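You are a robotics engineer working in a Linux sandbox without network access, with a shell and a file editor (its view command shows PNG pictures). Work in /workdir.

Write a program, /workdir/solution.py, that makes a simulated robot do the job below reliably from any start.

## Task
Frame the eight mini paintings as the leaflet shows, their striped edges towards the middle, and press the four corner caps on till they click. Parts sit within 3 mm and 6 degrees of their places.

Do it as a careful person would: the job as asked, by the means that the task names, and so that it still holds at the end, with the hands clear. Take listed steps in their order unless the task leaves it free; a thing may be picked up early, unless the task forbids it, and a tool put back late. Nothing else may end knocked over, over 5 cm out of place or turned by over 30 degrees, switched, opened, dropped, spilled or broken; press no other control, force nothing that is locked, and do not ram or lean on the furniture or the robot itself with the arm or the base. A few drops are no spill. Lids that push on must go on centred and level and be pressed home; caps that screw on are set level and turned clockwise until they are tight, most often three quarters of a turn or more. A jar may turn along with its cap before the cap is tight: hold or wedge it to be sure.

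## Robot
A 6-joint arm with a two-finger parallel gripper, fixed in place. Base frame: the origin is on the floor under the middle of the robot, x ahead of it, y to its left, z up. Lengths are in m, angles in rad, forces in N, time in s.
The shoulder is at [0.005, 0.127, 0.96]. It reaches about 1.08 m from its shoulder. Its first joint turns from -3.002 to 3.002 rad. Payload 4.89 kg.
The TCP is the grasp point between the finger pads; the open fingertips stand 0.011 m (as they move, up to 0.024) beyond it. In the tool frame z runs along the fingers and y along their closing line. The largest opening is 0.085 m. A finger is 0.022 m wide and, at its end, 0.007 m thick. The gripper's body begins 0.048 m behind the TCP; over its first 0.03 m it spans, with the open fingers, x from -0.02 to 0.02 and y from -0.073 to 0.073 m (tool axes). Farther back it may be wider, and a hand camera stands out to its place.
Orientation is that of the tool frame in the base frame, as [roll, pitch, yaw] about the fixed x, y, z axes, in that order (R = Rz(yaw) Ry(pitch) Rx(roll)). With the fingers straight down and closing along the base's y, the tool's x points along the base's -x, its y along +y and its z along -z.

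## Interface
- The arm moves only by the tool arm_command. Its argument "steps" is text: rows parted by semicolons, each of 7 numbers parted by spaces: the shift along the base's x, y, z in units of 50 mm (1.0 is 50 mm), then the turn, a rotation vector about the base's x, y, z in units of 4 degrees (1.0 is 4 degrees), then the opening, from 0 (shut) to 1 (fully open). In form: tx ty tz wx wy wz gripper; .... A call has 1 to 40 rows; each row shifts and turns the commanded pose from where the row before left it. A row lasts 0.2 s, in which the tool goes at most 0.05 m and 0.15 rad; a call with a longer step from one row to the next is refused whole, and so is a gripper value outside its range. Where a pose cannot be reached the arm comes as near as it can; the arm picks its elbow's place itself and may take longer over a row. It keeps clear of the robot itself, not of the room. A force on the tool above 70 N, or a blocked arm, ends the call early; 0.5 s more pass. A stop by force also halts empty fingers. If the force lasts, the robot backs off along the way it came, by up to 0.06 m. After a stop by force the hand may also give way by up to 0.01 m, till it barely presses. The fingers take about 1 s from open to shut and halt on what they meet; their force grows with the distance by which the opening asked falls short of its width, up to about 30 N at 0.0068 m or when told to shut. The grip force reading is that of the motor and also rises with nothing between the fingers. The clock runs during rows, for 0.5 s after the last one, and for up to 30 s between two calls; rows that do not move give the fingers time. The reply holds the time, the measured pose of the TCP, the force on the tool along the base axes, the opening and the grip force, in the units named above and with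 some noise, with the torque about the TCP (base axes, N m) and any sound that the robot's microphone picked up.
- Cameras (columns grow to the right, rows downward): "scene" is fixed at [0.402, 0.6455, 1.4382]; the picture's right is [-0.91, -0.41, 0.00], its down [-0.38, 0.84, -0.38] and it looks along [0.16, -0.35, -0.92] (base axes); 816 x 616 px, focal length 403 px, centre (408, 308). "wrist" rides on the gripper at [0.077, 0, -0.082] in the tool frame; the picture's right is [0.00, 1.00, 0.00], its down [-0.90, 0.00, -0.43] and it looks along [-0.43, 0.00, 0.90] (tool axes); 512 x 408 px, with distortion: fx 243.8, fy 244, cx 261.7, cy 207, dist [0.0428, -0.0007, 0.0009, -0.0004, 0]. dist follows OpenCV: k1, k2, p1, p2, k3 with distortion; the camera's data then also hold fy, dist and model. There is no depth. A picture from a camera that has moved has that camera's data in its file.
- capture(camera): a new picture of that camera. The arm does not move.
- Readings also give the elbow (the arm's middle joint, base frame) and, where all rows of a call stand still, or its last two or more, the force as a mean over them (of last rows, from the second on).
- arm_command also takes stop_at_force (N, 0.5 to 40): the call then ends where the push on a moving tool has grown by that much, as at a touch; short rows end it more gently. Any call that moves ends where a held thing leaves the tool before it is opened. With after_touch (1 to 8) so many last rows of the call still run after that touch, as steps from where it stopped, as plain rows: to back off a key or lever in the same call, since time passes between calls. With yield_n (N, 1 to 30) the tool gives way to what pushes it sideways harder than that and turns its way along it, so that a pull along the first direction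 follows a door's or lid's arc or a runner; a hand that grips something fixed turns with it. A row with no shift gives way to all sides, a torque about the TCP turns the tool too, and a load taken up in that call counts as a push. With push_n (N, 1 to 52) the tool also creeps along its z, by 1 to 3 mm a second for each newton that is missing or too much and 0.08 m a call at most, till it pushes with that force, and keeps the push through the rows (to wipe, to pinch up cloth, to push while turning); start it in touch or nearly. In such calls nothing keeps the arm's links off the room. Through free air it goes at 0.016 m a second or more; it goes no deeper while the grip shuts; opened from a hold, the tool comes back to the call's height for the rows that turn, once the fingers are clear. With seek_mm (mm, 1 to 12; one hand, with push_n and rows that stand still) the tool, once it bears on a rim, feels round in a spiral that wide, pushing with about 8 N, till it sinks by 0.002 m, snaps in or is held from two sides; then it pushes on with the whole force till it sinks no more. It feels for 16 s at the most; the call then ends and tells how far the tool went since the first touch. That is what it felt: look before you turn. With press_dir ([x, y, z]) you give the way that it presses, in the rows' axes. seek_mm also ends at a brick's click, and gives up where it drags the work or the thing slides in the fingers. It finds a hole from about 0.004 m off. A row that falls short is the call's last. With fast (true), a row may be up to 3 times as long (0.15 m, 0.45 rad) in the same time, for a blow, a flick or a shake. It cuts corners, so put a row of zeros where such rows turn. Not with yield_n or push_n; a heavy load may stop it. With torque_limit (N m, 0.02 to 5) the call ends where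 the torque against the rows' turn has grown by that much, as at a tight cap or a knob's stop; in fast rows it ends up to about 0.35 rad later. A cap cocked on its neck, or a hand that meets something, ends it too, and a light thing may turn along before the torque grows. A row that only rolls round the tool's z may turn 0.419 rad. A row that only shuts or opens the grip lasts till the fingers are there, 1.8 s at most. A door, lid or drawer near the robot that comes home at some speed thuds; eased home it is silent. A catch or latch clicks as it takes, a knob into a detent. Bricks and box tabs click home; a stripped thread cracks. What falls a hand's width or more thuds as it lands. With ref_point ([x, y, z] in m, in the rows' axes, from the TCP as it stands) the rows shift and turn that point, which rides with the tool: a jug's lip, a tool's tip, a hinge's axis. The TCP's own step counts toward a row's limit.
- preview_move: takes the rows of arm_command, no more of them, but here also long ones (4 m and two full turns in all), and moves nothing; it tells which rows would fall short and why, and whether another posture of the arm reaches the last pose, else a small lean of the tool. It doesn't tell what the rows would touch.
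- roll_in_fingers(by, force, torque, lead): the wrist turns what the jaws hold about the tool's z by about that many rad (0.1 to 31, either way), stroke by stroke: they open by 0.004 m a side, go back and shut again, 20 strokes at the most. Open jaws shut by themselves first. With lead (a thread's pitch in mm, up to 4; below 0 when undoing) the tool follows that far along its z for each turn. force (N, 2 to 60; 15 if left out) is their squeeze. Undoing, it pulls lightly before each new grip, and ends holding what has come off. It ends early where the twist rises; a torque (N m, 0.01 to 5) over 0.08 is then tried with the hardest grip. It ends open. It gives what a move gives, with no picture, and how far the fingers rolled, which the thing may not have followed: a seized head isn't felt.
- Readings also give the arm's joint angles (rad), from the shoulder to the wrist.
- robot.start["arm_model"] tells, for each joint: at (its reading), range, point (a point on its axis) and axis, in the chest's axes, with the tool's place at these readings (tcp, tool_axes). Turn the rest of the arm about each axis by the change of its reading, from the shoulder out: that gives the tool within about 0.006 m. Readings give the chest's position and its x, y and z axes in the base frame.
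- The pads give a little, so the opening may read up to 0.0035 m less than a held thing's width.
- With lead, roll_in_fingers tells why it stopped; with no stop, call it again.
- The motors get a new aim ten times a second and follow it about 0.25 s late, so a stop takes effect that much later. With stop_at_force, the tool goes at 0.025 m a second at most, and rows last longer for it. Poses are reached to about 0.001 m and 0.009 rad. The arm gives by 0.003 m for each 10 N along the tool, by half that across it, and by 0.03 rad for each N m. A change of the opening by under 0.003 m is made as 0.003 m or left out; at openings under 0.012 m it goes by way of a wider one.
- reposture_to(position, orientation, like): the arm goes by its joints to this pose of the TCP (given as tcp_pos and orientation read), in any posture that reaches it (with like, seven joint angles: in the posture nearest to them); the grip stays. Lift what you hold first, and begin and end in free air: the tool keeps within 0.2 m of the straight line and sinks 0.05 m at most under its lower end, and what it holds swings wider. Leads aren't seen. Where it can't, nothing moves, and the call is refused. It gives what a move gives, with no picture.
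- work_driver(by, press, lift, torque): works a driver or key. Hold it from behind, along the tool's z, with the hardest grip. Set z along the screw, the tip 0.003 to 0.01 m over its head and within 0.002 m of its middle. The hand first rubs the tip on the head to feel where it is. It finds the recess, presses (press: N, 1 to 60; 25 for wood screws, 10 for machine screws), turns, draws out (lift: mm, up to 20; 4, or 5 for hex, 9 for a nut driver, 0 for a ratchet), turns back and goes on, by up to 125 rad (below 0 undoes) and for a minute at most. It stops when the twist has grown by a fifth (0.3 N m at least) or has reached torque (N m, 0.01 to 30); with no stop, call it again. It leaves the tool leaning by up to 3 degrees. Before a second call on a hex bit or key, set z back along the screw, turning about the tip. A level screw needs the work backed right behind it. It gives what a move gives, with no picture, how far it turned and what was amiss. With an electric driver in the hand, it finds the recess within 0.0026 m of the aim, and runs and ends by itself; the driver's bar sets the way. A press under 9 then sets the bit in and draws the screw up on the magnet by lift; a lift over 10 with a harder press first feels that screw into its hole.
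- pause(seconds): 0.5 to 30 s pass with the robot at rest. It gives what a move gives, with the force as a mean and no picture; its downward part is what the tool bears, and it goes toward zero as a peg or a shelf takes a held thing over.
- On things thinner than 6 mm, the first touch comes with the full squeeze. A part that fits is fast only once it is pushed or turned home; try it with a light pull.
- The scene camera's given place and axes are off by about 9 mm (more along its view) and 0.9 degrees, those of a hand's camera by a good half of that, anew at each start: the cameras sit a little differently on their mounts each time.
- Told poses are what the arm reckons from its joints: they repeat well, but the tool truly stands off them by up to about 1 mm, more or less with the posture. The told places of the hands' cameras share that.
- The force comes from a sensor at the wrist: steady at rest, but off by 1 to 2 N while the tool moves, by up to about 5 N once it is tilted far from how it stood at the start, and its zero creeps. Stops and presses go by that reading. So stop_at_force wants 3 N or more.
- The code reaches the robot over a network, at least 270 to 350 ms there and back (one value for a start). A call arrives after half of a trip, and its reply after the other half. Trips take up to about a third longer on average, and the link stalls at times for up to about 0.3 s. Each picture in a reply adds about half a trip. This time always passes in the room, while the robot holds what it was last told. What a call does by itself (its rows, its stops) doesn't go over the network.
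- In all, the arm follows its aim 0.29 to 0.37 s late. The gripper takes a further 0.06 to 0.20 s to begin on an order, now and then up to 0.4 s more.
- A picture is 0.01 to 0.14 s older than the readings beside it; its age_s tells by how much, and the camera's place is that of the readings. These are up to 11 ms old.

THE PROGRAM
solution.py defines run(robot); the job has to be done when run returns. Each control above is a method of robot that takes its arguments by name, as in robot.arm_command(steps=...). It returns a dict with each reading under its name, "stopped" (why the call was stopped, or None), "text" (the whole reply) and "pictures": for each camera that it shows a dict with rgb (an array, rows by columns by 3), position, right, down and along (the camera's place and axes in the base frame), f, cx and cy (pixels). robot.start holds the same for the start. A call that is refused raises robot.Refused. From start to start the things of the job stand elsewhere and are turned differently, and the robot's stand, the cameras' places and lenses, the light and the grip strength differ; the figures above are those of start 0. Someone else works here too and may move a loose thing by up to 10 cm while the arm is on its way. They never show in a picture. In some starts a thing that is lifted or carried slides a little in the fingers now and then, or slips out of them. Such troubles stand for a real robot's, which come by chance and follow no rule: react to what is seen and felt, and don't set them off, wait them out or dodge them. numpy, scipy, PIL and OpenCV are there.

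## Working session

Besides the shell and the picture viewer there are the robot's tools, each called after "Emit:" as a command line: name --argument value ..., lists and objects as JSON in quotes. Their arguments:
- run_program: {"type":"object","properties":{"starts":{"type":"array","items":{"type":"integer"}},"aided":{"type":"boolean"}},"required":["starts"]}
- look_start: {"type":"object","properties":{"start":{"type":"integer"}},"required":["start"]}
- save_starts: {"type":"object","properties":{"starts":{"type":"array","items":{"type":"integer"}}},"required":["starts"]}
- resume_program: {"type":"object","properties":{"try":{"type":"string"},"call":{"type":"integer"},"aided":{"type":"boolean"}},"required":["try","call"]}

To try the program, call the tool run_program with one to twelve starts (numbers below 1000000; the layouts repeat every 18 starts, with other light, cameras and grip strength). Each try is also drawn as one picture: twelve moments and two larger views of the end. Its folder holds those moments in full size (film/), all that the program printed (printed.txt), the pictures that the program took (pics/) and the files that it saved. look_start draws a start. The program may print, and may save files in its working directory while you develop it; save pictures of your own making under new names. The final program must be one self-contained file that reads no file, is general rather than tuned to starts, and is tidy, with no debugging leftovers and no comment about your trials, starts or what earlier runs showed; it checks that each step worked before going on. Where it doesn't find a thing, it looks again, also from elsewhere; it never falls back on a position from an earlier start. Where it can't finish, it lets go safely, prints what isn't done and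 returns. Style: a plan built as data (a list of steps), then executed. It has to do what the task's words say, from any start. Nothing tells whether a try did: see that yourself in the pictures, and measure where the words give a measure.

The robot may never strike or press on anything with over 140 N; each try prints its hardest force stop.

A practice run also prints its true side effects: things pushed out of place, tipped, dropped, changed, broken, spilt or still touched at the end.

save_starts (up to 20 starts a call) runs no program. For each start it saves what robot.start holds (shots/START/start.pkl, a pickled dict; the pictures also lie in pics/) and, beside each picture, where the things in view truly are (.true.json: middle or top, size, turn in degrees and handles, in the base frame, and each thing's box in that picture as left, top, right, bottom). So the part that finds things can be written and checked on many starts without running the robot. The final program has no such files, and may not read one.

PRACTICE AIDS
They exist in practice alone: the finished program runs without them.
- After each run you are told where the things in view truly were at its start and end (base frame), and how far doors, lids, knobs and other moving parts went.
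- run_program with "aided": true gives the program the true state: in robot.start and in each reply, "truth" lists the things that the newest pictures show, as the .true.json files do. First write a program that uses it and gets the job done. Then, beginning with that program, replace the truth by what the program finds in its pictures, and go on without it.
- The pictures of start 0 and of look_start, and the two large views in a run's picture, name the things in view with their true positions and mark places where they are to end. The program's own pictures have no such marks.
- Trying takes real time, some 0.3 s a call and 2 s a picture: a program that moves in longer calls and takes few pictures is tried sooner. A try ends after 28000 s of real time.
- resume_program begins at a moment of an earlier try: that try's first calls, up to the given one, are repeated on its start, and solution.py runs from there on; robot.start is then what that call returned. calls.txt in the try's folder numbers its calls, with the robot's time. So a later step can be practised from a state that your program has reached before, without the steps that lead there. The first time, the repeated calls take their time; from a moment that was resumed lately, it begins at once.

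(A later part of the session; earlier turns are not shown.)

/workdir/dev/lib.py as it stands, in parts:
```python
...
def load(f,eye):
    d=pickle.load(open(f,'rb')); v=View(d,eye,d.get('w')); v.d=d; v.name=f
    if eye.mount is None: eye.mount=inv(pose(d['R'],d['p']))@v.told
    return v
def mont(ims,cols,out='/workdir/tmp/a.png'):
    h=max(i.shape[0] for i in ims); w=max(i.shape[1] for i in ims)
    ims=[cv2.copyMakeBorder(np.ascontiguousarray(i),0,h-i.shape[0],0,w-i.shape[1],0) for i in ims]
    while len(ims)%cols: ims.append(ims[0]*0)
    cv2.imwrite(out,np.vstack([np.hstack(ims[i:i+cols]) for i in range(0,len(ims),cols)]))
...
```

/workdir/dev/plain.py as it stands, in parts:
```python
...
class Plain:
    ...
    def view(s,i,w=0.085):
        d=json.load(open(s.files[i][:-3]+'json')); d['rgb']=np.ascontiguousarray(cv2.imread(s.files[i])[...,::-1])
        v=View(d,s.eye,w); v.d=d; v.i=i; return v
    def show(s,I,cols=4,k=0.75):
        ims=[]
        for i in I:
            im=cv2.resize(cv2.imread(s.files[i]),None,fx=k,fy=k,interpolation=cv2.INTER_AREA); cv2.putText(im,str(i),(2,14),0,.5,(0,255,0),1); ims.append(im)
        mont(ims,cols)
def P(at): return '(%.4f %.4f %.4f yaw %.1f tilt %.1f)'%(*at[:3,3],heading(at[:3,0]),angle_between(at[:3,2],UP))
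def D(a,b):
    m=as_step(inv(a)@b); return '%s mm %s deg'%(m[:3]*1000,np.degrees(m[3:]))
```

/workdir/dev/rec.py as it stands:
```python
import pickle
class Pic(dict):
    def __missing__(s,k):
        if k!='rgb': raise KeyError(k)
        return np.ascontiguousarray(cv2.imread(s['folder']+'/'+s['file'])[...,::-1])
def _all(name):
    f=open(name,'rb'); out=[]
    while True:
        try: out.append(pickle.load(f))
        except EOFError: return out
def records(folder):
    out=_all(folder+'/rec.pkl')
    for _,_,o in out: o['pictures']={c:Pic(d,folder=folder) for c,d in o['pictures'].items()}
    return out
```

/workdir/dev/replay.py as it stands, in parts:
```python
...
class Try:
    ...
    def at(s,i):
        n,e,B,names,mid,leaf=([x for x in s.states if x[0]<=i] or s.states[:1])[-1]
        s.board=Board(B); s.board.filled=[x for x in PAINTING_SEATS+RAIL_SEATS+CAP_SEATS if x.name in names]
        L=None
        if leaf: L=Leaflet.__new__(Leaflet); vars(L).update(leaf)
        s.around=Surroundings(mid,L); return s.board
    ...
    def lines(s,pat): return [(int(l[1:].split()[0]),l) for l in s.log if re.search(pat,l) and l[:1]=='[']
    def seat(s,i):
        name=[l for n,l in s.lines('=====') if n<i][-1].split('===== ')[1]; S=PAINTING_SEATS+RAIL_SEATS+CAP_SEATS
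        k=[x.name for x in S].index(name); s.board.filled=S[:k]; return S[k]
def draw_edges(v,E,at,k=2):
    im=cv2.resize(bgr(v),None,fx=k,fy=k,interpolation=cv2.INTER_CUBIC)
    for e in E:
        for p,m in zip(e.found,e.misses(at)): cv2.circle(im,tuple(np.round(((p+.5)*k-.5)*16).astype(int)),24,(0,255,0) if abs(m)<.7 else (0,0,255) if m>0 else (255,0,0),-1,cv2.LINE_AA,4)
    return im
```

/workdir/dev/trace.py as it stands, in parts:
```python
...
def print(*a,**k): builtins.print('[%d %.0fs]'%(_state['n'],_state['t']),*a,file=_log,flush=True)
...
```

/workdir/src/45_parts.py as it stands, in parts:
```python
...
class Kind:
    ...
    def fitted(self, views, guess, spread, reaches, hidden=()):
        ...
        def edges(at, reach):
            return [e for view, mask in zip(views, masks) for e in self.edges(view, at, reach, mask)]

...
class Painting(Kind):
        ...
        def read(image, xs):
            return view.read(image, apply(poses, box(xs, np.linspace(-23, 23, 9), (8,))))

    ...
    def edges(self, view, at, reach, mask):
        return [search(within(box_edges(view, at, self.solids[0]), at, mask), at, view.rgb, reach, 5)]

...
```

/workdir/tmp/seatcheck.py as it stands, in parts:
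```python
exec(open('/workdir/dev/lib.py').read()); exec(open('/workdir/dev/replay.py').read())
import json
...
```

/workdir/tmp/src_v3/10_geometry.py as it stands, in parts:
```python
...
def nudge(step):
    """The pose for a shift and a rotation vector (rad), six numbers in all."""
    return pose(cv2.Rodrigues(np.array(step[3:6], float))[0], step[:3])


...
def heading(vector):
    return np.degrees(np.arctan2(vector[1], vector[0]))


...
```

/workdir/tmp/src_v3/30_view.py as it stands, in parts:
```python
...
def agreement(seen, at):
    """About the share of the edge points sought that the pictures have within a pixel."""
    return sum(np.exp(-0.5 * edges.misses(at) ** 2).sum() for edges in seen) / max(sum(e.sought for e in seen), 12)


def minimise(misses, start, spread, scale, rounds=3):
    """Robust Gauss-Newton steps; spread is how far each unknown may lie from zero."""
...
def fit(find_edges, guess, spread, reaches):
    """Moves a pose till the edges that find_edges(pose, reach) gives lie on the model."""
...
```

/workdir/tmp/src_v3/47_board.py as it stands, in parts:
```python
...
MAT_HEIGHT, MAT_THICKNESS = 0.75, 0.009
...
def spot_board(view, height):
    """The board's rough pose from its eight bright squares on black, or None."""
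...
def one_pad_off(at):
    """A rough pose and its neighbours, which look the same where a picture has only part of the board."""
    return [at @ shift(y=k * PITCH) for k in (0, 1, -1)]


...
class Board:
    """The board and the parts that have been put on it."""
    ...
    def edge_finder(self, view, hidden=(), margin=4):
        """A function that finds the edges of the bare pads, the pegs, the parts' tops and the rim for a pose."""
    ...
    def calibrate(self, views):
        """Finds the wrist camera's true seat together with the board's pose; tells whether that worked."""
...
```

View /workdir/tmp/a.png

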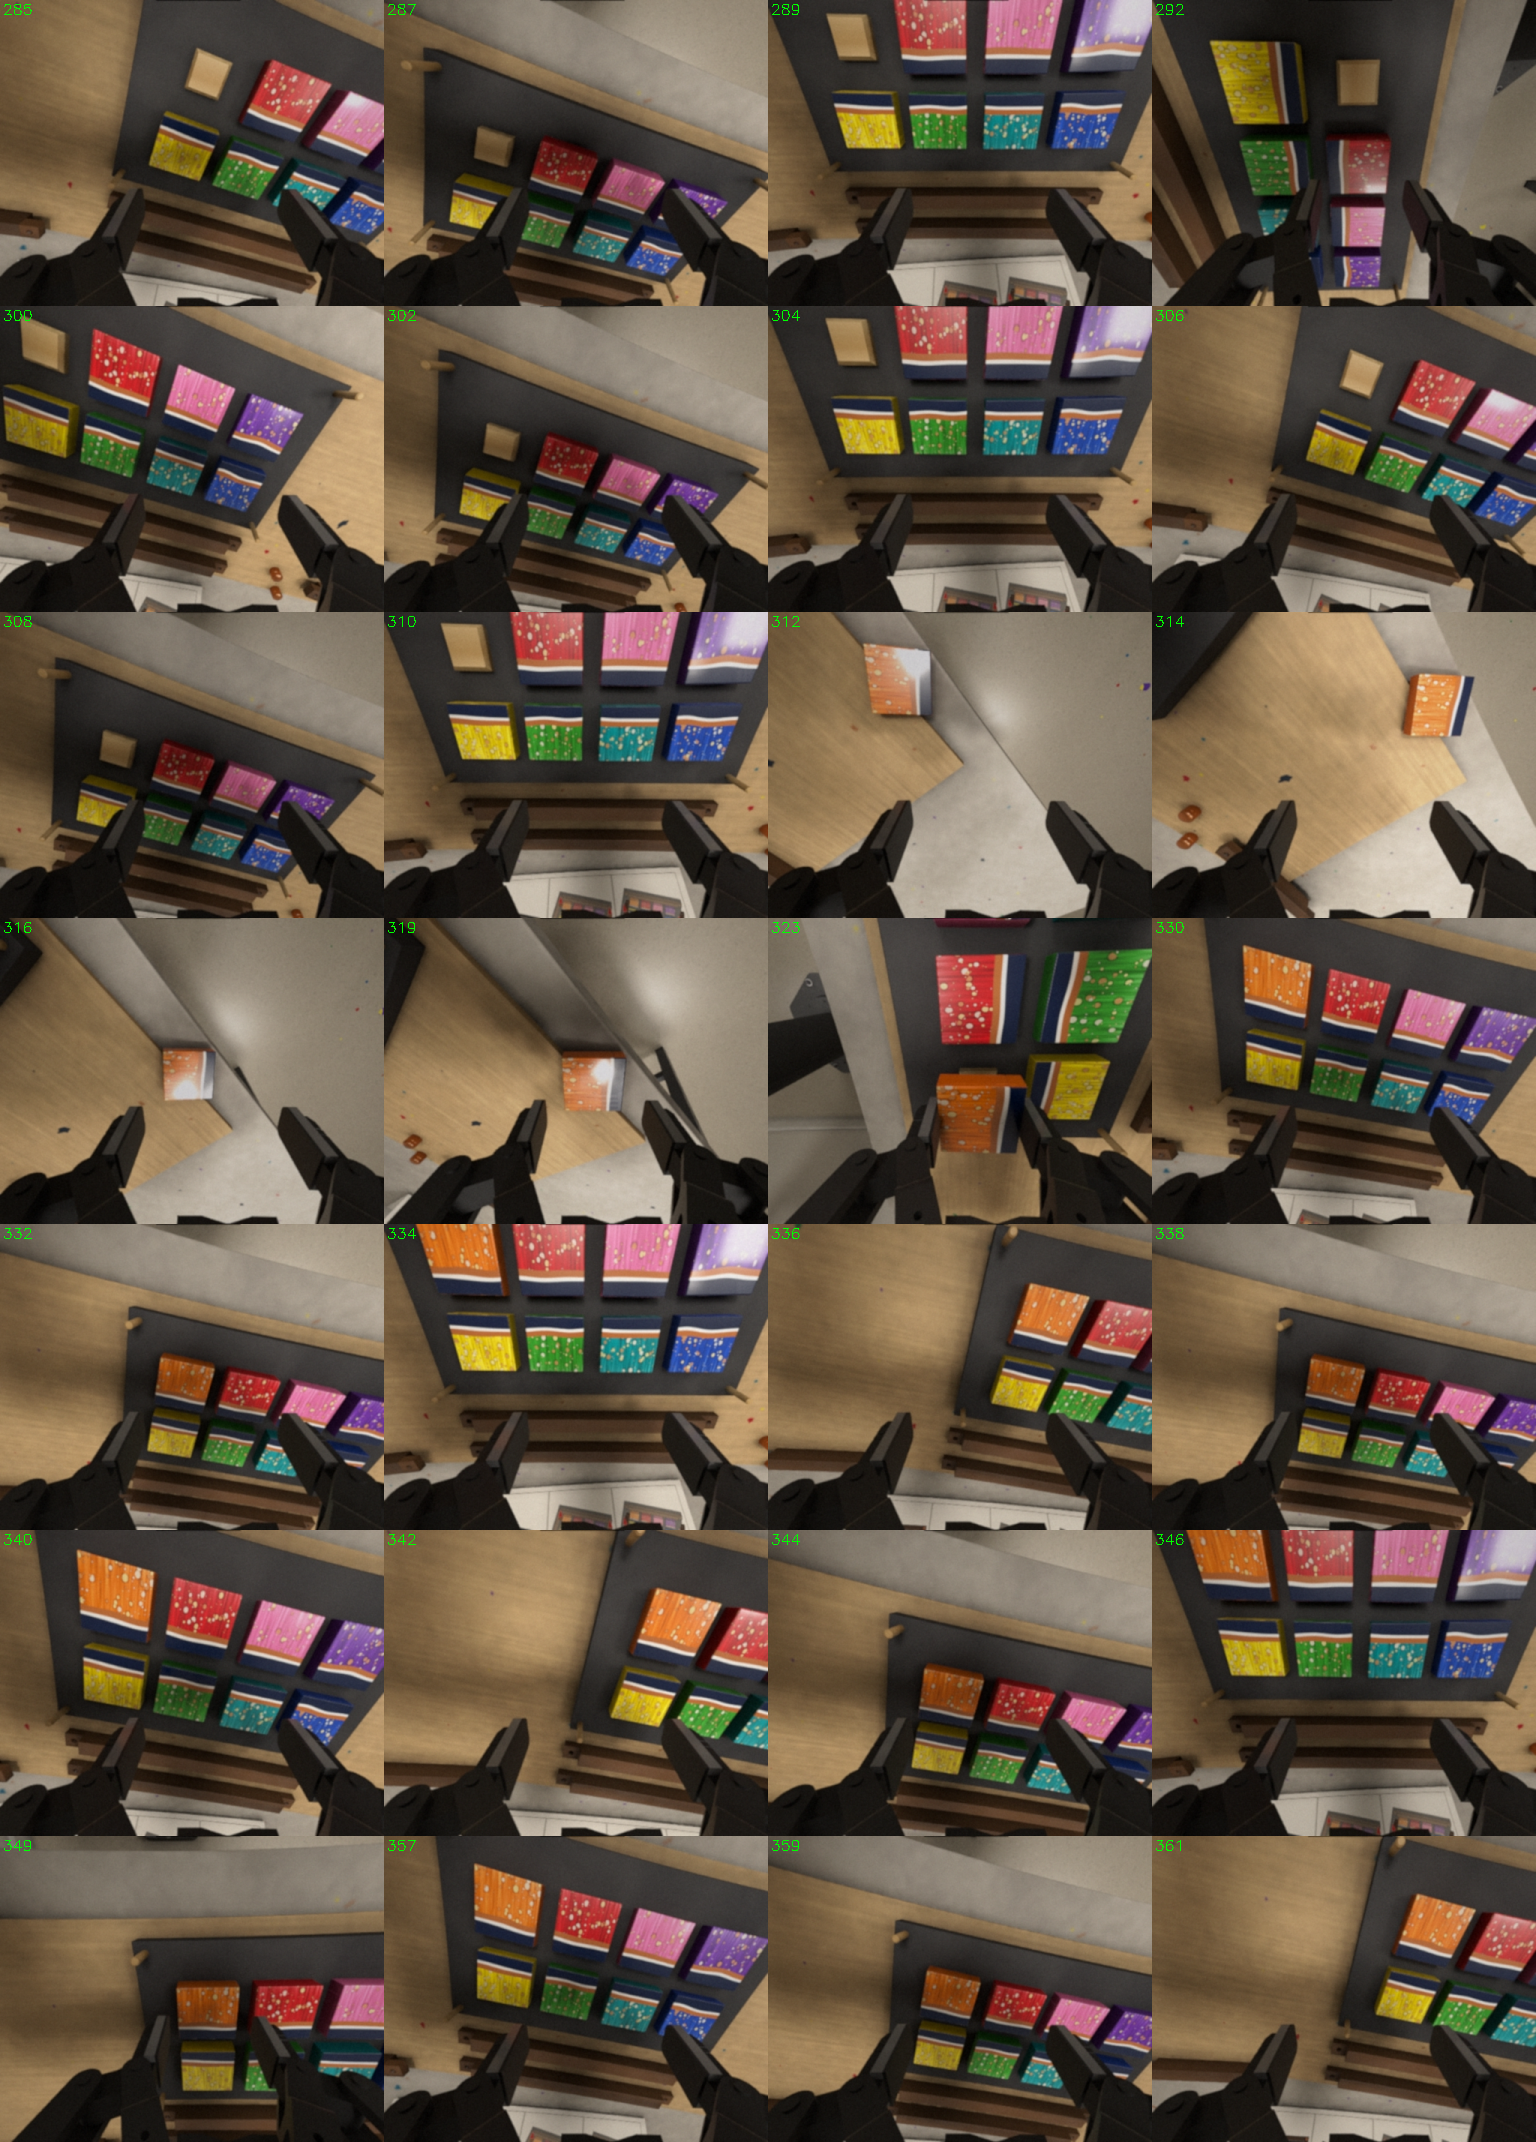

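```bash
cd /workdir && grep -h "calibrate" runs/02[56]*/log.txt | cut -c1-160; python3 - <<'E'
import json
for t in json.load(open('/workdir/shots/76/pics/000_scene.true.json')):
    if 'board' in str(t): print(t)
E
cat > tmp/t.py <<'E'
exec(open('/workdir/dev/lib.py').read()); exec(open('/workdir/dev/plain.py').read()); exec(open('/workdir/dev/replay.py').read())
T=Plain('038_start76'); print(P(T.board.at),D(np.eye(4),T.eye.fix),T.eye.zoom)
ims=[]
for i in range(4,20,2):
    v=T.view(i); E=T.board.edge_finder(v)(T.board.at,2); print(i,agreement(E,T.board.at)); ims.append(draw_edges(v,E,T.board.at,1))
mont(ims,3)
E
python3 tmp/t.py
```

```text
[18 38s] calibrate True (0.5301 0.3152 0.7487 yaw -0.0 tilt 0.0) [-0.58 -0.03  1.36] mm [-0.51  0.14  0.14] deg 0.9998700207948699
[18 36s] calibrate True (0.5088 0.2083 0.7486 yaw 6.2 tilt 0.0) [-5.08 -4.44  7.66] mm [-0.05 -0.27  0.08] deg 0.997199132392979
[18 36s] calibrate True (0.5802 0.2651 0.7490 yaw -0.0 tilt 0.0) [-2.44 -1.97  2.61] mm [-0.18 -0.18  0.05] deg 0.999071677081965
[18 35s] calibrate True (0.5344 0.2685 0.7492 yaw 1.3 tilt 0.0) [-1.84 -1.38 -6.92] mm [-0.5   0.16 -0.14] deg 0.9988144471058003
[18 37s] calibrate False (0.5210 0.1987 0.8065 yaw 5.8 tilt 0.0) [ -7.67  23.45 -46.38] mm [ 0.22  2.33 -4.42] deg 0.9994566466825203
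[36 82s] calibrate False (0.5226 0.1674 0.7521 yaw 0.8 tilt 0.0) [-20.39   0.29  -4.71] mm [-0.66  5.13  2.48] deg 1.0000112338906422
[54 129s] calibrate True (0.5209 0.1667 0.7486 yaw 0.7 tilt 0.0) [-4.55 -1.75  5.83] mm [0.24 0.05 0.27] deg 0.9992539159088644
[18 35s] calibrate True (0.5302 0.3154 0.7491 yaw 0.1 tilt 0.0) [-0.59  0.82  8.54] mm [0.2  0.11 0.07] deg 0.9982236654832715
[18 39s] calibrate True (0.5309 0.3544 0.7489 yaw -1.2 tilt 0.0) [-3.89 -5.23  4.17] mm [ 0.02 -0.05  0.09] deg 1.0001971762372441
[18 36s] calibrate True (0.6296 0.1652 0.7491 yaw -0.2 tilt 0.0) [ 6.48 -4.53  5.84] mm [-0.68 -0.18 -0.28] deg 0.9978708077869192
[18 38s] calibrate True (0.5822 0.2080 0.7480 yaw 0.5 tilt 0.0) [-2.53  5.36  0.46] mm [-0.24  0.32  0.51] deg 0.9991266819506334
[18 36s] calibrate True (0.4806 0.1646 0.7486 yaw 0.1 tilt 0.0) [ -1.19  -1.28 -10.2 ] mm [ 0.03  0.04 -0.74] deg 0.9990253331978298
[18 35s] calibrate True (0.4646 0.3483 0.7488 yaw 10.3 tilt 0.0) [0.   1.36 8.18] mm [-0.22  0.16  0.15] deg 0.9988743464208312
[18 36s] calibrate True (0.5149 0.2642 0.7485 yaw 0.6 tilt 0.0) [2.5  0.59 2.56] mm [ 0.21 -0.6  -0.32] deg 0.9988275798082434
[18 38s] calibrate True (0.5814 0.3056 0.7486 yaw -0.4 tilt 0.0) [ 0.79  1.67 10.25] mm [ 0.21  0.17 -0.14] deg 0.9994637759477556
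[18 37s] calibrate True (0.6865 0.3214 0.7490 yaw -0.7 tilt 0.0) [-2.02  1.57  5.5 ] mm [-0.29 -0.12  0.01] deg 0.9995355517806418
calibrated True
(0.5828 0.2079 0.7480 yaw -0.6 tilt 0.0) [-9.47  0.05  0.87] mm [-0.2  -0.41  0.63] deg 1.0001602287635392
4 0.8023104480437021
6 0.706028087544598
8 0.627530189281064
10 0.7616729860098694
12 0.8500893493552869
14 0.6178931528341544
16 0.7711318699480568
18 0.7986897897625439
```

View /workdir/tmp/a.png

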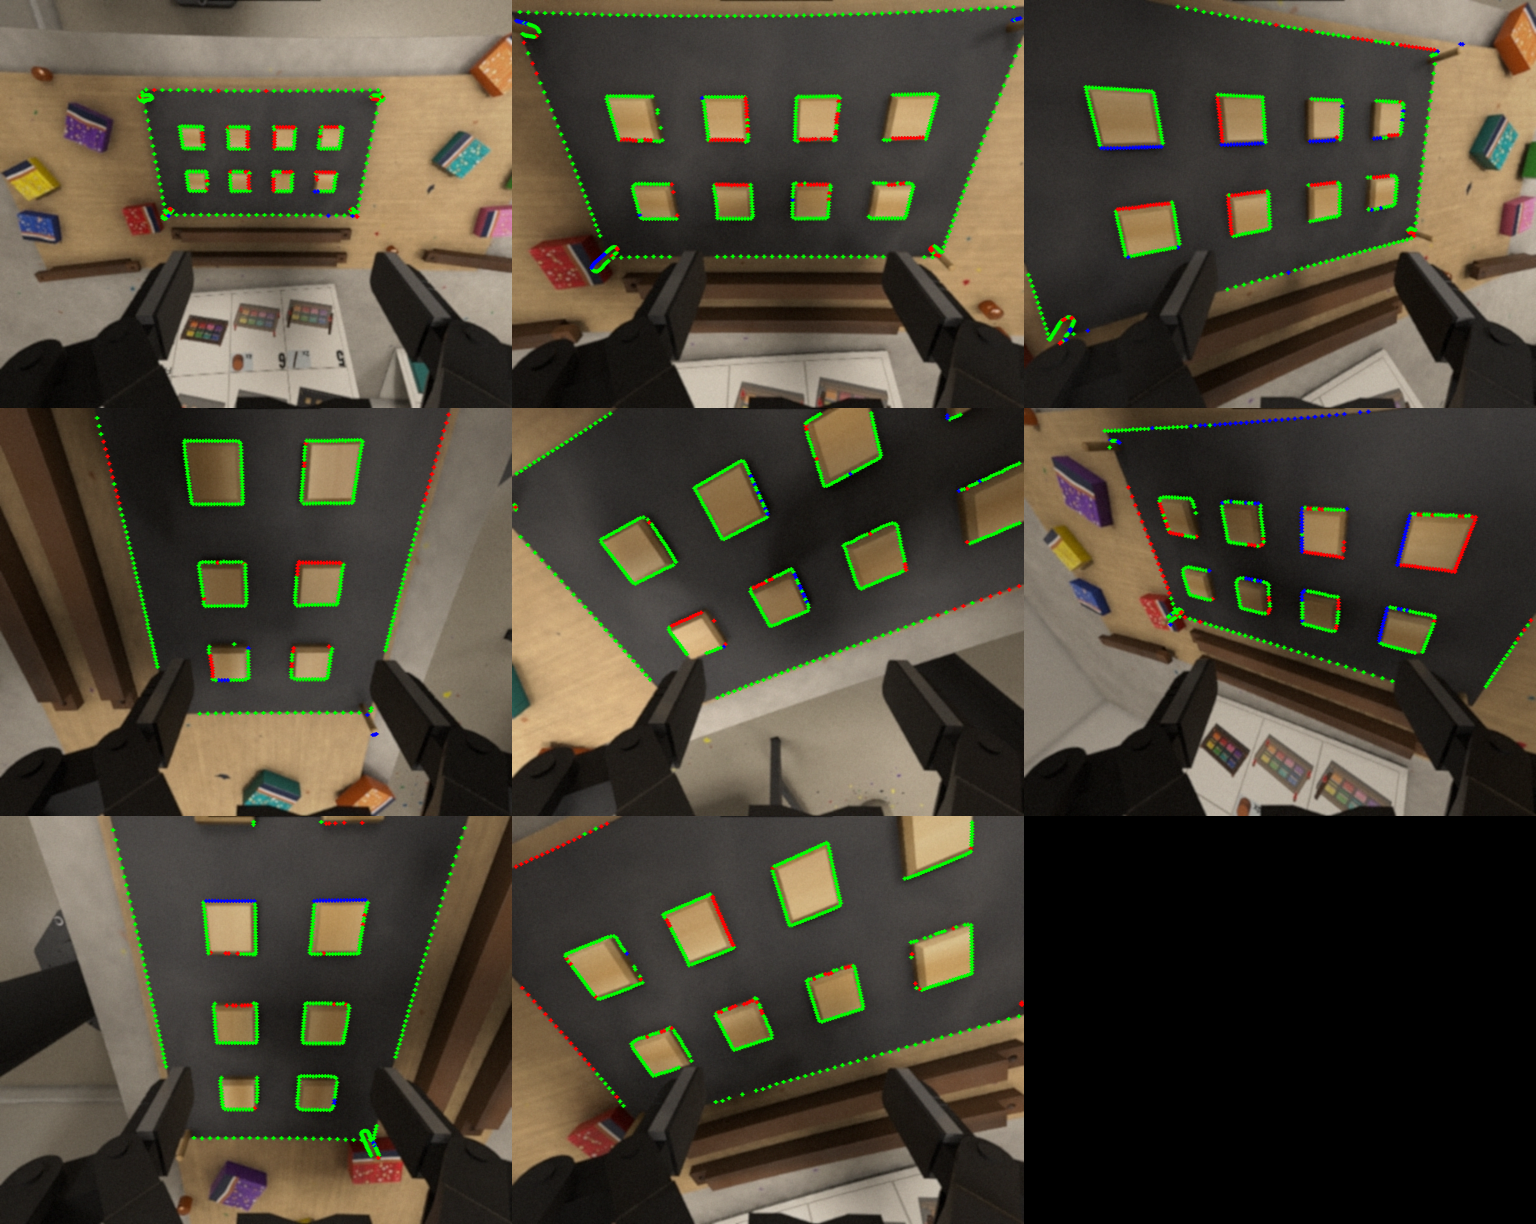

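```bash
cd /workdir && python3 -c "
import json
d=json.load(open('shots/76/pics/000_scene.true.json')); print(str(d)[:600])"
cat > tmp/t.py <<'E'
exec(open('/workdir/dev/lib.py').read()); exec(open('/workdir/dev/plain.py').read()); exec(open('/workdir/dev/replay.py').read())
T=Plain('038_start76'); print(P(T.board.at),D(np.eye(4),T.eye.fix),T.eye.zoom)
for i in [1]+list(range(4,46,2)):
    v=T.view(i); f=T.board.fitted([v],T.board.at); print(i,P(f.at),'%.2f'%f.share,'mean %.0f'%v.rgb.mean(),v.d['age_s'])
E
python3 tmp/t.py
```

```text
{'time_s': 0.0, 'things': [{'name': 'backing board', 'centre': [0.582, 0.208, 0.772], 'size': [0.32, 0.188, 0.046], 'yaw': -89.0, 'tilt': 0, 'foot_top_z': [0.749, 0.795], 'box': [308, 222, 479, 337]}, {'name': 'mini painting', 'centre': [0.709, -0.17, 0.757], 'size': [0.051, 0.051, 0.016], 'yaw': 79.0, 'tilt': 0, 'foot_top_z': [0.749, 0.765], 'box': [477, 194, 503, 212]}, {'name': 'mini painting', 'centre': [0.575, 0.507, 0.757], 'size': [0.051, 0.051, 0.016], 'yaw': -30.0, 'tilt': 0, 'foot_top_z': [0.749, 0.765], 'box': [238, 320, 275, 346]}, {'name': 'mini painting', 'centre': [0.605, 0.623,
calibrated True
(0.5828 0.2079 0.7480 yaw -0.6 tilt 0.0) [-9.47  0.05  0.87] mm [-0.2  -0.41  0.63] deg 1.0001602287635392
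1 (0.5801 0.2054 0.7480 yaw -0.7 tilt 0.0) 1.20 mean 105 0.13
4 (0.5836 0.2079 0.7480 yaw -0.6 tilt 0.0) 1.27 mean 101 0.129
6 (0.5827 0.2077 0.7480 yaw -0.6 tilt 0.0) 1.10 mean 73 0.109
8 (0.5833 0.2080 0.7480 yaw -0.7 tilt 0.0) 1.02 mean 73 0.122
10 (0.5828 0.2080 0.7480 yaw -0.6 tilt 0.0) 1.12 mean 68 0.121
12 (0.5829 0.2079 0.7480 yaw -0.6 tilt 0.0) 1.27 mean 76 0.126
14 (0.5823 0.2074 0.7480 yaw -0.5 tilt 0.0) 1.06 mean 66 0.116
16 (0.5828 0.2083 0.7480 yaw -0.6 tilt 0.0) 1.18 mean 68 0.132
18 (0.5829 0.2079 0.7480 yaw -0.6 tilt 0.0) 1.19 mean 69 0.113
20 (0.5828 0.2079 0.7480 yaw -0.6 tilt 0.0) 0.00 mean 128 0.136
22 (0.5828 0.2079 0.7480 yaw -0.6 tilt 0.0) 0.00 mean 122 0.122
24 (0.5815 0.2102 0.7480 yaw -0.5 tilt 0.0) 1.06 mean 99 0.124
26 (0.5877 0.2097 0.7480 yaw -0.5 tilt 0.0) 1.03 mean 102 0.117
28 (0.5832 0.2103 0.7480 yaw -0.5 tilt 0.0) 1.23 mean 97 0.134
30 (0.5790 0.2103 0.7480 yaw -0.5 tilt 0.0) 1.25 mean 117 0.128
32 (0.5820 0.2102 0.7480 yaw -0.1 tilt 0.0) 0.99 mean 139 0.111
34 (0.5819 0.2067 0.7480 yaw -0.6 tilt 0.0) 0.42 mean 140 0.128
36 (0.5787 0.2065 0.7480 yaw -0.7 tilt 0.0) 1.29 mean 104 0.138
38 (0.5837 0.2068 0.7480 yaw -0.7 tilt 0.0) 1.24 mean 94 0.131
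40 (0.5888 0.2072 0.7480 yaw -0.7 tilt 0.0) 0.98 mean 98 0.112
42 (0.5889 0.2070 0.7480 yaw -0.2 tilt 0.0) 0.37 mean 98 0.115
44 (0.5830 0.2082 0.7480 yaw -0.6 tilt 0.0) 1.20 mean 71 0.118
```

```bash
cd /workdir && cat > tmp/t.py <<'E'
exec(open('/workdir/dev/lib.py').read()); exec(open('/workdir/dev/plain.py').read()); exec(open('/workdir/dev/replay.py').read())
T=Plain('038_start76'); eye=T.eye; B=T.board
eye.fix=np.eye(4); eye.zoom=1.0; B.at=guess=spot_board(T.view(4),MAT_HEIGHT); print(P(guess))
views=[T.view(i) for i in range(6,20,2)]; seen=[]; per=[]
for view in views:
    finder, rough = B.edge_finder(view, margin=25), spot_board(view, guess[2, 3])
    nearby = [] if rough is None else [at for at in one_pad_off(rough) if norm((at - guess)[:3, 3]) < 0.03]
    rough = (nearby + [guess])[0]
    a=fit(finder, rough, [0.02] * 3 + [0.03] * 3, (10, 8, 5, 3)); E=finder(a,2); print(view.i,P(rough),P(a),agreement(E,a)); seen+=E; per.append(E)
def misses(x):
    eye.fix, eye.zoom, B.at = nudge(x[:6]), 1 + x[12], guess @ nudge(x[6:12])
    return np.concatenate([edges.misses(B.at) for edges in seen])
spread = [0.02] * 3 + [0.03] * 3 + [0.1] * 3 + [0, 0, 0.2, 0.001]
x=np.zeros(13)
for sc in (20,.5,.5,.5,.5,.5,20,2,.5):
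    x=minimise(misses,x,spread,sc); m=misses(x); print(sc,P(B.at),D(np.eye(4),eye.fix),eye.zoom,np.array([agreement(E,B.at) for E in per]),np.mean(abs(m)<1))
E
python3 tmp/t.py
```

```text
calibrated True
(0.5800 0.2200 0.7500 yaw 3.0 tilt 0.0)
6 (0.5800 0.2200 0.7500 yaw 0.0 tilt 0.0) (0.5817 0.2182 0.7489 yaw 0.1 tilt 0.4) 0.763832419290874
8 (0.5800 0.2150 0.7500 yaw 3.0 tilt 0.0) (0.5828 0.2172 0.7538 yaw 0.1 tilt 0.1) 0.7353959841449277
10 (0.5750 0.2050 0.7500 yaw 3.0 tilt 0.0) (0.5727 0.2069 0.7486 yaw 0.2 tilt 0.2) 0.8592791066844964
12 (0.5765 0.1991 0.7500 yaw -3.0 tilt 0.0) (0.5797 0.1983 0.7486 yaw 0.2 tilt 0.3) 0.8530198796877774
14 (0.5750 0.2250 0.7500 yaw 3.0 tilt 0.0) (0.5815 0.2169 0.7435 yaw 0.1 tilt 0.5) 0.7541564554675818
16 (0.5935 0.2109 0.7500 yaw -3.0 tilt 0.0) (0.5932 0.2098 0.7490 yaw 0.1 tilt 0.2) 0.801344119172499
18 (0.5850 0.2200 0.7500 yaw -3.0 tilt 0.0) (0.5854 0.2178 0.7486 yaw 0.1 tilt 0.3) 0.8092113024903829
20 (0.5829 0.2080 0.7483 yaw -0.0 tilt 0.0) [-9.59  0.32  0.73] mm [-0.2  -0.22  0.11] deg 0.999537836605521 [0.73 0.59 0.83 0.84 0.62 0.77 0.78] 0.8533733133433283
0.5 (0.5828 0.2079 0.7480 yaw -0.6 tilt 0.0) [-9.47  0.05  0.87] mm [-0.2  -0.41  0.63] deg 1.0001602287635392 [0.72 0.63 0.84 0.84 0.6  0.76 0.79] 0.8527736131934033
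0.5 (0.5828 0.2079 0.7480 yaw -0.6 tilt 0.0) [-9.47  0.03  0.9 ] mm [-0.2  -0.41  0.65] deg 1.0001463077193822 [0.72 0.63 0.84 0.84 0.6  0.76 0.79] 0.8524737631184408
0.5 (0.5828 0.2079 0.7480 yaw -0.6 tilt 0.0) [-9.46  0.03  0.9 ] mm [-0.2  -0.42  0.65] deg 1.0001454196618975 [0.72 0.63 0.84 0.84 0.6  0.76 0.79] 0.8521739130434782
0.5 (0.5828 0.2079 0.7480 yaw -0.6 tilt 0.0) [-9.46  0.03  0.9 ] mm [-0.2  -0.42  0.65] deg 1.0001453619354372 [0.72 0.63 0.84 0.84 0.6  0.76 0.79] 0.8521739130434782
0.5 (0.5828 0.2079 0.7480 yaw -0.6 tilt 0.0) [-9.46  0.03  0.9 ] mm [-0.2  -0.42  0.65] deg 1.0001453581710127 [0.72 0.63 0.84 0.84 0.6  0.76 0.79] 0.8521739130434782
20 (0.5829 0.2080 0.7483 yaw -0.1 tilt 0.0) [-9.59  0.32  0.73] mm [-0.2  -0.22  0.11] deg 0.9995377859836921 [0.73 0.59 0.83 0.84 0.62 0.77 0.78] 0.8533733133433283
2 (0.5829 0.2080 0.7482 yaw -0.2 tilt 0.0) [-9.55  0.26  0.7 ] mm [-0.19 -0.27  0.26] deg 1.0000408041289623 [0.73 0.6  0.83 0.84 0.62 0.76 0.79] 0.8551724137931035
0.5 (0.5828 0.2079 0.7480 yaw -0.6 tilt 0.0) [-9.47  0.04  0.88] mm [-0.2  -0.41  0.63] deg 1.0001562672284166 [0.72 0.63 0.84 0.84 0.6  0.76 0.79] 0.8527736131934033
```

```bash
cd /workdir && cat > tmp/t.py <<'E'
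exec(open('/workdir/dev/lib.py').read()); exec(open('/workdir/dev/plain.py').read()); exec(open('/workdir/dev/replay.py').read())
for name in sys.argv[1:]:
    name=os.path.basename(name)
    T=Plain(name) if name.startswith('038') else Try(name)
    off=0 if name.startswith('038') else T.lines('calibrate True')[0][0]-18
    B=Board(T.board.at); out=[]
    for extra in ([],[26,30,36,40],[26,30],[36,40],[28,38]):
        T.eye.fix,T.eye.zoom=np.eye(4),1.0
        V=[T.view(i+off) for i in list(range(6,20,2))+extra]
        ok=B.calibrate(V); out.append('%s %.2f z %.4f'%(ok,heading(B.at[:3,0]),B.at[2,3]))
        if len(extra) in (0,4): out.append(str(np.array([agreement(B.edge_finder(v)(B.at,2),B.at) for v in V])))
    print(name,*out,flush=True)
E
ls -d runs/025* runs/026* runs/038_start76 runs/038_start81 | xargs -P 2 -n 8 python3 tmp/t.py | grep -v calibrated; nproc
```

```text
025_start50 True -0.02 z 0.7487 [0.8  0.71 0.75 0.89 0.89 0.88 0.9 ] True -0.00 z 0.7488 [0.8  0.71 0.75 0.88 0.88 0.88 0.9  0.76 0.93 0.89 0.71] True -0.01 z 0.7487 True 0.01 z 0.7488 True -0.05 z 0.7487
026_start58 True 0.49 z 0.7481 [0.82 0.66 0.81 0.88 0.81 0.85 0.88] True 0.60 z 0.7481 [0.81 0.67 0.8  0.88 0.8  0.86 0.88 0.75 0.89 0.89 0.74] True 0.62 z 0.7481 True 0.56 z 0.7481 True 0.59 z 0.7481
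025_start51 True 6.18 z 0.7486 [0.81 0.74 0.8  0.86 0.81 0.88 0.89] True 6.18 z 0.7486 [0.81 0.74 0.8  0.86 0.81 0.88 0.89 0.76 0.84 0.86 0.76] True 6.18 z 0.7486 True 6.19 z 0.7486 True 6.17 z 0.7486
026_start59 True 0.10 z 0.7486 [0.75 0.73 0.81 0.88 0.79 0.86 0.9 ] True -0.06 z 0.7486 [0.74 0.72 0.81 0.88 0.79 0.85 0.91 0.78 0.91 0.85 0.75] True -0.05 z 0.7486 True -0.06 z 0.7486 True 0.01 z 0.7486
025_start52 True -0.02 z 0.7490 [0.77 0.72 0.82 0.87 0.86 0.78 0.85] True -0.03 z 0.7490 [0.77 0.72 0.82 0.86 0.86 0.78 0.85 0.75 0.83 0.86 0.72] True -0.01 z 0.7490 True -0.02 z 0.7490 True 0.03 z 0.7490
026_start60 True 10.30 z 0.7488 [0.84 0.72 0.8  0.8  0.83 0.9  0.86] True 10.45 z 0.7488 [0.84 0.72 0.8  0.8  0.82 0.9  0.85 0.66 0.77 0.79 0.73] True 10.48 z 0.7488 True 10.44 z 0.7488 True 10.43 z 0.7488
025_start53 True 1.26 z 0.7492 [0.75 0.74 0.82 0.89 0.84 0.88 0.88] True 0.99 z 0.7492 [0.75 0.72 0.82 0.89 0.84 0.89 0.88 0.78 0.9  0.91 0.75] True 1.00 z 0.7492 True 0.99 z 0.7492 True 1.09 z 0.7492
026_start61 True 0.58 z 0.7485 [0.81 0.74 0.8  0.9  0.82 0.85 0.88] True 0.79 z 0.7485 [0.8  0.74 0.8  0.89 0.82 0.84 0.87 0.78 0.91 0.91 0.8 ] True 0.79 z 0.7485 True 0.79 z 0.7485 True 0.76 z 0.7485
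025_start56 True 0.70 z 0.7486 [0.7  0.69 0.86 0.83 0.8  0.79 0.82] True 0.79 z 0.7486 [0.7  0.7  0.86 0.83 0.78 0.79 0.82 0.74 0.87 0.84 0.69] True 0.78 z 0.7486 True 0.78 z 0.7486 True 0.80 z 0.7486
026_start62 True -0.37 z 0.7486 [0.79 0.72 0.8  0.89 0.85 0.79 0.83] True -0.41 z 0.7486 [0.79 0.72 0.81 0.89 0.85 0.79 0.83 0.71 0.77 0.85 0.73] True -0.39 z 0.7486 True -0.43 z 0.7486 True -0.33 z 0.7486
025_start57 True 0.07 z 0.7491 [0.75 0.74 0.79 0.85 0.82 0.82 0.86] True -0.02 z 0.7491 [0.75 0.74 0.79 0.84 0.82 0.82 0.86 0.71 0.77 0.86 0.77] True 0.02 z 0.7491 True -0.03 z 0.7490 True 0.04 z 0.7491
026_start63 True -0.69 z 0.7490 [0.82 0.72 0.8  0.86 0.88 0.83 0.84] True -0.30 z 0.7490 [0.81 0.72 0.81 0.86 0.87 0.83 0.83 0.71 0.83 0.86 0.75] True -0.34 z 0.7490 True -0.29 z 0.7490 True -0.30 z 0.7490
026_start54 True -1.23 z 0.7489 [0.81 0.7  0.81 0.86 0.81 0.84 0.84] True -1.34 z 0.7489 [0.82 0.71 0.81 0.86 0.8  0.84 0.84 0.77 0.88 0.85 0.74] True -1.31 z 0.7489 True -1.38 z 0.7489 True -1.26 z 0.7489
038_start76 True -0.61 z 0.7480 [0.71 0.63 0.76 0.85 0.62 0.77 0.8 ] True 0.61 z 0.7486 [0.7  0.6  0.76 0.82 0.55 0.74 0.8  0.69 0.81 0.85 0.7 ] True 0.57 z 0.7486 True 0.63 z 0.7486 True 0.35 z 0.7485
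026_start55 True -0.22 z 0.7491 [0.7  0.72 0.77 0.88 0.73 0.81 0.82] True -0.03 z 0.7491 [0.69 0.72 0.76 0.88 0.73 0.81 0.8  0.67 0.75 0.81 0.74] True -0.04 z 0.7491 True -0.02 z 0.7492 True -0.13 z 0.7491
038_start81 True -0.17 z 0.7488 [0.81 0.72 0.78 0.85 0.86 0.84 0.84] True -0.23 z 0.7488 [0.81 0.71 0.77 0.85 0.86 0.84 0.84 0.74 0.87 0.88 0.77] True -0.25 z 0.7488 True -0.19 z 0.7488 True -0.28 z 0.7488
2
```

```bash
cd /workdir && cat > tmp/t.py <<'E'
exec(open('/workdir/dev/lib.py').read()); exec(open('/workdir/dev/plain.py').read()); exec(open('/workdir/dev/replay.py').read())
T=Plain('038_start76')
T.show([i for i in T.files if 387<=i<=530][:36],6,0.55)
E
python3 tmp/t.py; sed -n 392,520p runs/038_start76/calls.txt | sed 's/ s arm_command/a/; s/ s capture/C/' | tr '\n' ';'
```

```text
calibrated True
392 797.9a;393 799.3a;394 799.9C;395 803.4a;396 805.6a;397 808.0a;398 808.3C;399 810.9a;400 811.2C;401 813.0a;402 814.6a;403 816.2a;404 817.8a;405 819.4a;406 824.3a;407 824.6C;408 826.9a;409 828.5a;410 830.3a;411 831.9a;412 833.7a;413 835.5a;414 837.4a;415 839.1a;416 841.0a;417 842.5a;418 844.2a;419 846.0a;420 847.9a;421 850.5a;422 852.2a;423 854.3a;424 856.0a;425 858.2a;426 860.0a;427 862.2a;428 864.0a;429 866.0a;430 867.8a;431 869.9a;432 871.7a;433 874.3a;434 876.1a;435 877.9a;436 884.6a;437 884.9C;438 887.3a;439 887.6C;440 889.4a;441 889.7C;442 892.8a;443 893.3C;444 896.6a;445 897.0C;446 898.9a;447 899.2C;448 901.0a;449 901.3C;450 904.4a;451 904.7C;452 908.1a;453 908.4C;454 912.4a;455 912.7C;456 914.7a;457 915.0C;458 917.0a;459 917.3C;460 919.0a;461 919.3C;462 922.4a;463 922.7C;464 941.3a;465 941.6C;466 943.5a;467 943.8C;468 945.5a;469 945.8C;470 957.2a;471 958.6a;472 958.9C;473 962.4a;474 964.4a;475 967.2a;476 967.5C;477 970.0a;478 970.4C;479 972.6a;480 975.9a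;481 976.2C;482 978.2a;483 979.8a;484 981.6a;485 983.2a;486 984.9a;487 986.7a;488 988.5a;489 990.3a;490 992.1a;491 993.8a;492 995.0a;493 996.8a;494 998.6a;495 1000.3a;496 1002.9a;497 1004.7a;498 1006.7a;499 1008.5a;500 1010.8a;501 1012.6a;502 1014.6a;503 1016.4a;504 1018.4a;505 1020.1a;506 1022.4a;507 1024.2a;508 1026.4a;509 1028.1a;510 1029.9a;511 1035.5a;512 1035.8C;513 1038.2a;514 1038.5C;515 1040.4a;516 1040.7C;517 1043.8a;518 1044.1C;519 1047.5a;520 1047.8C;
```

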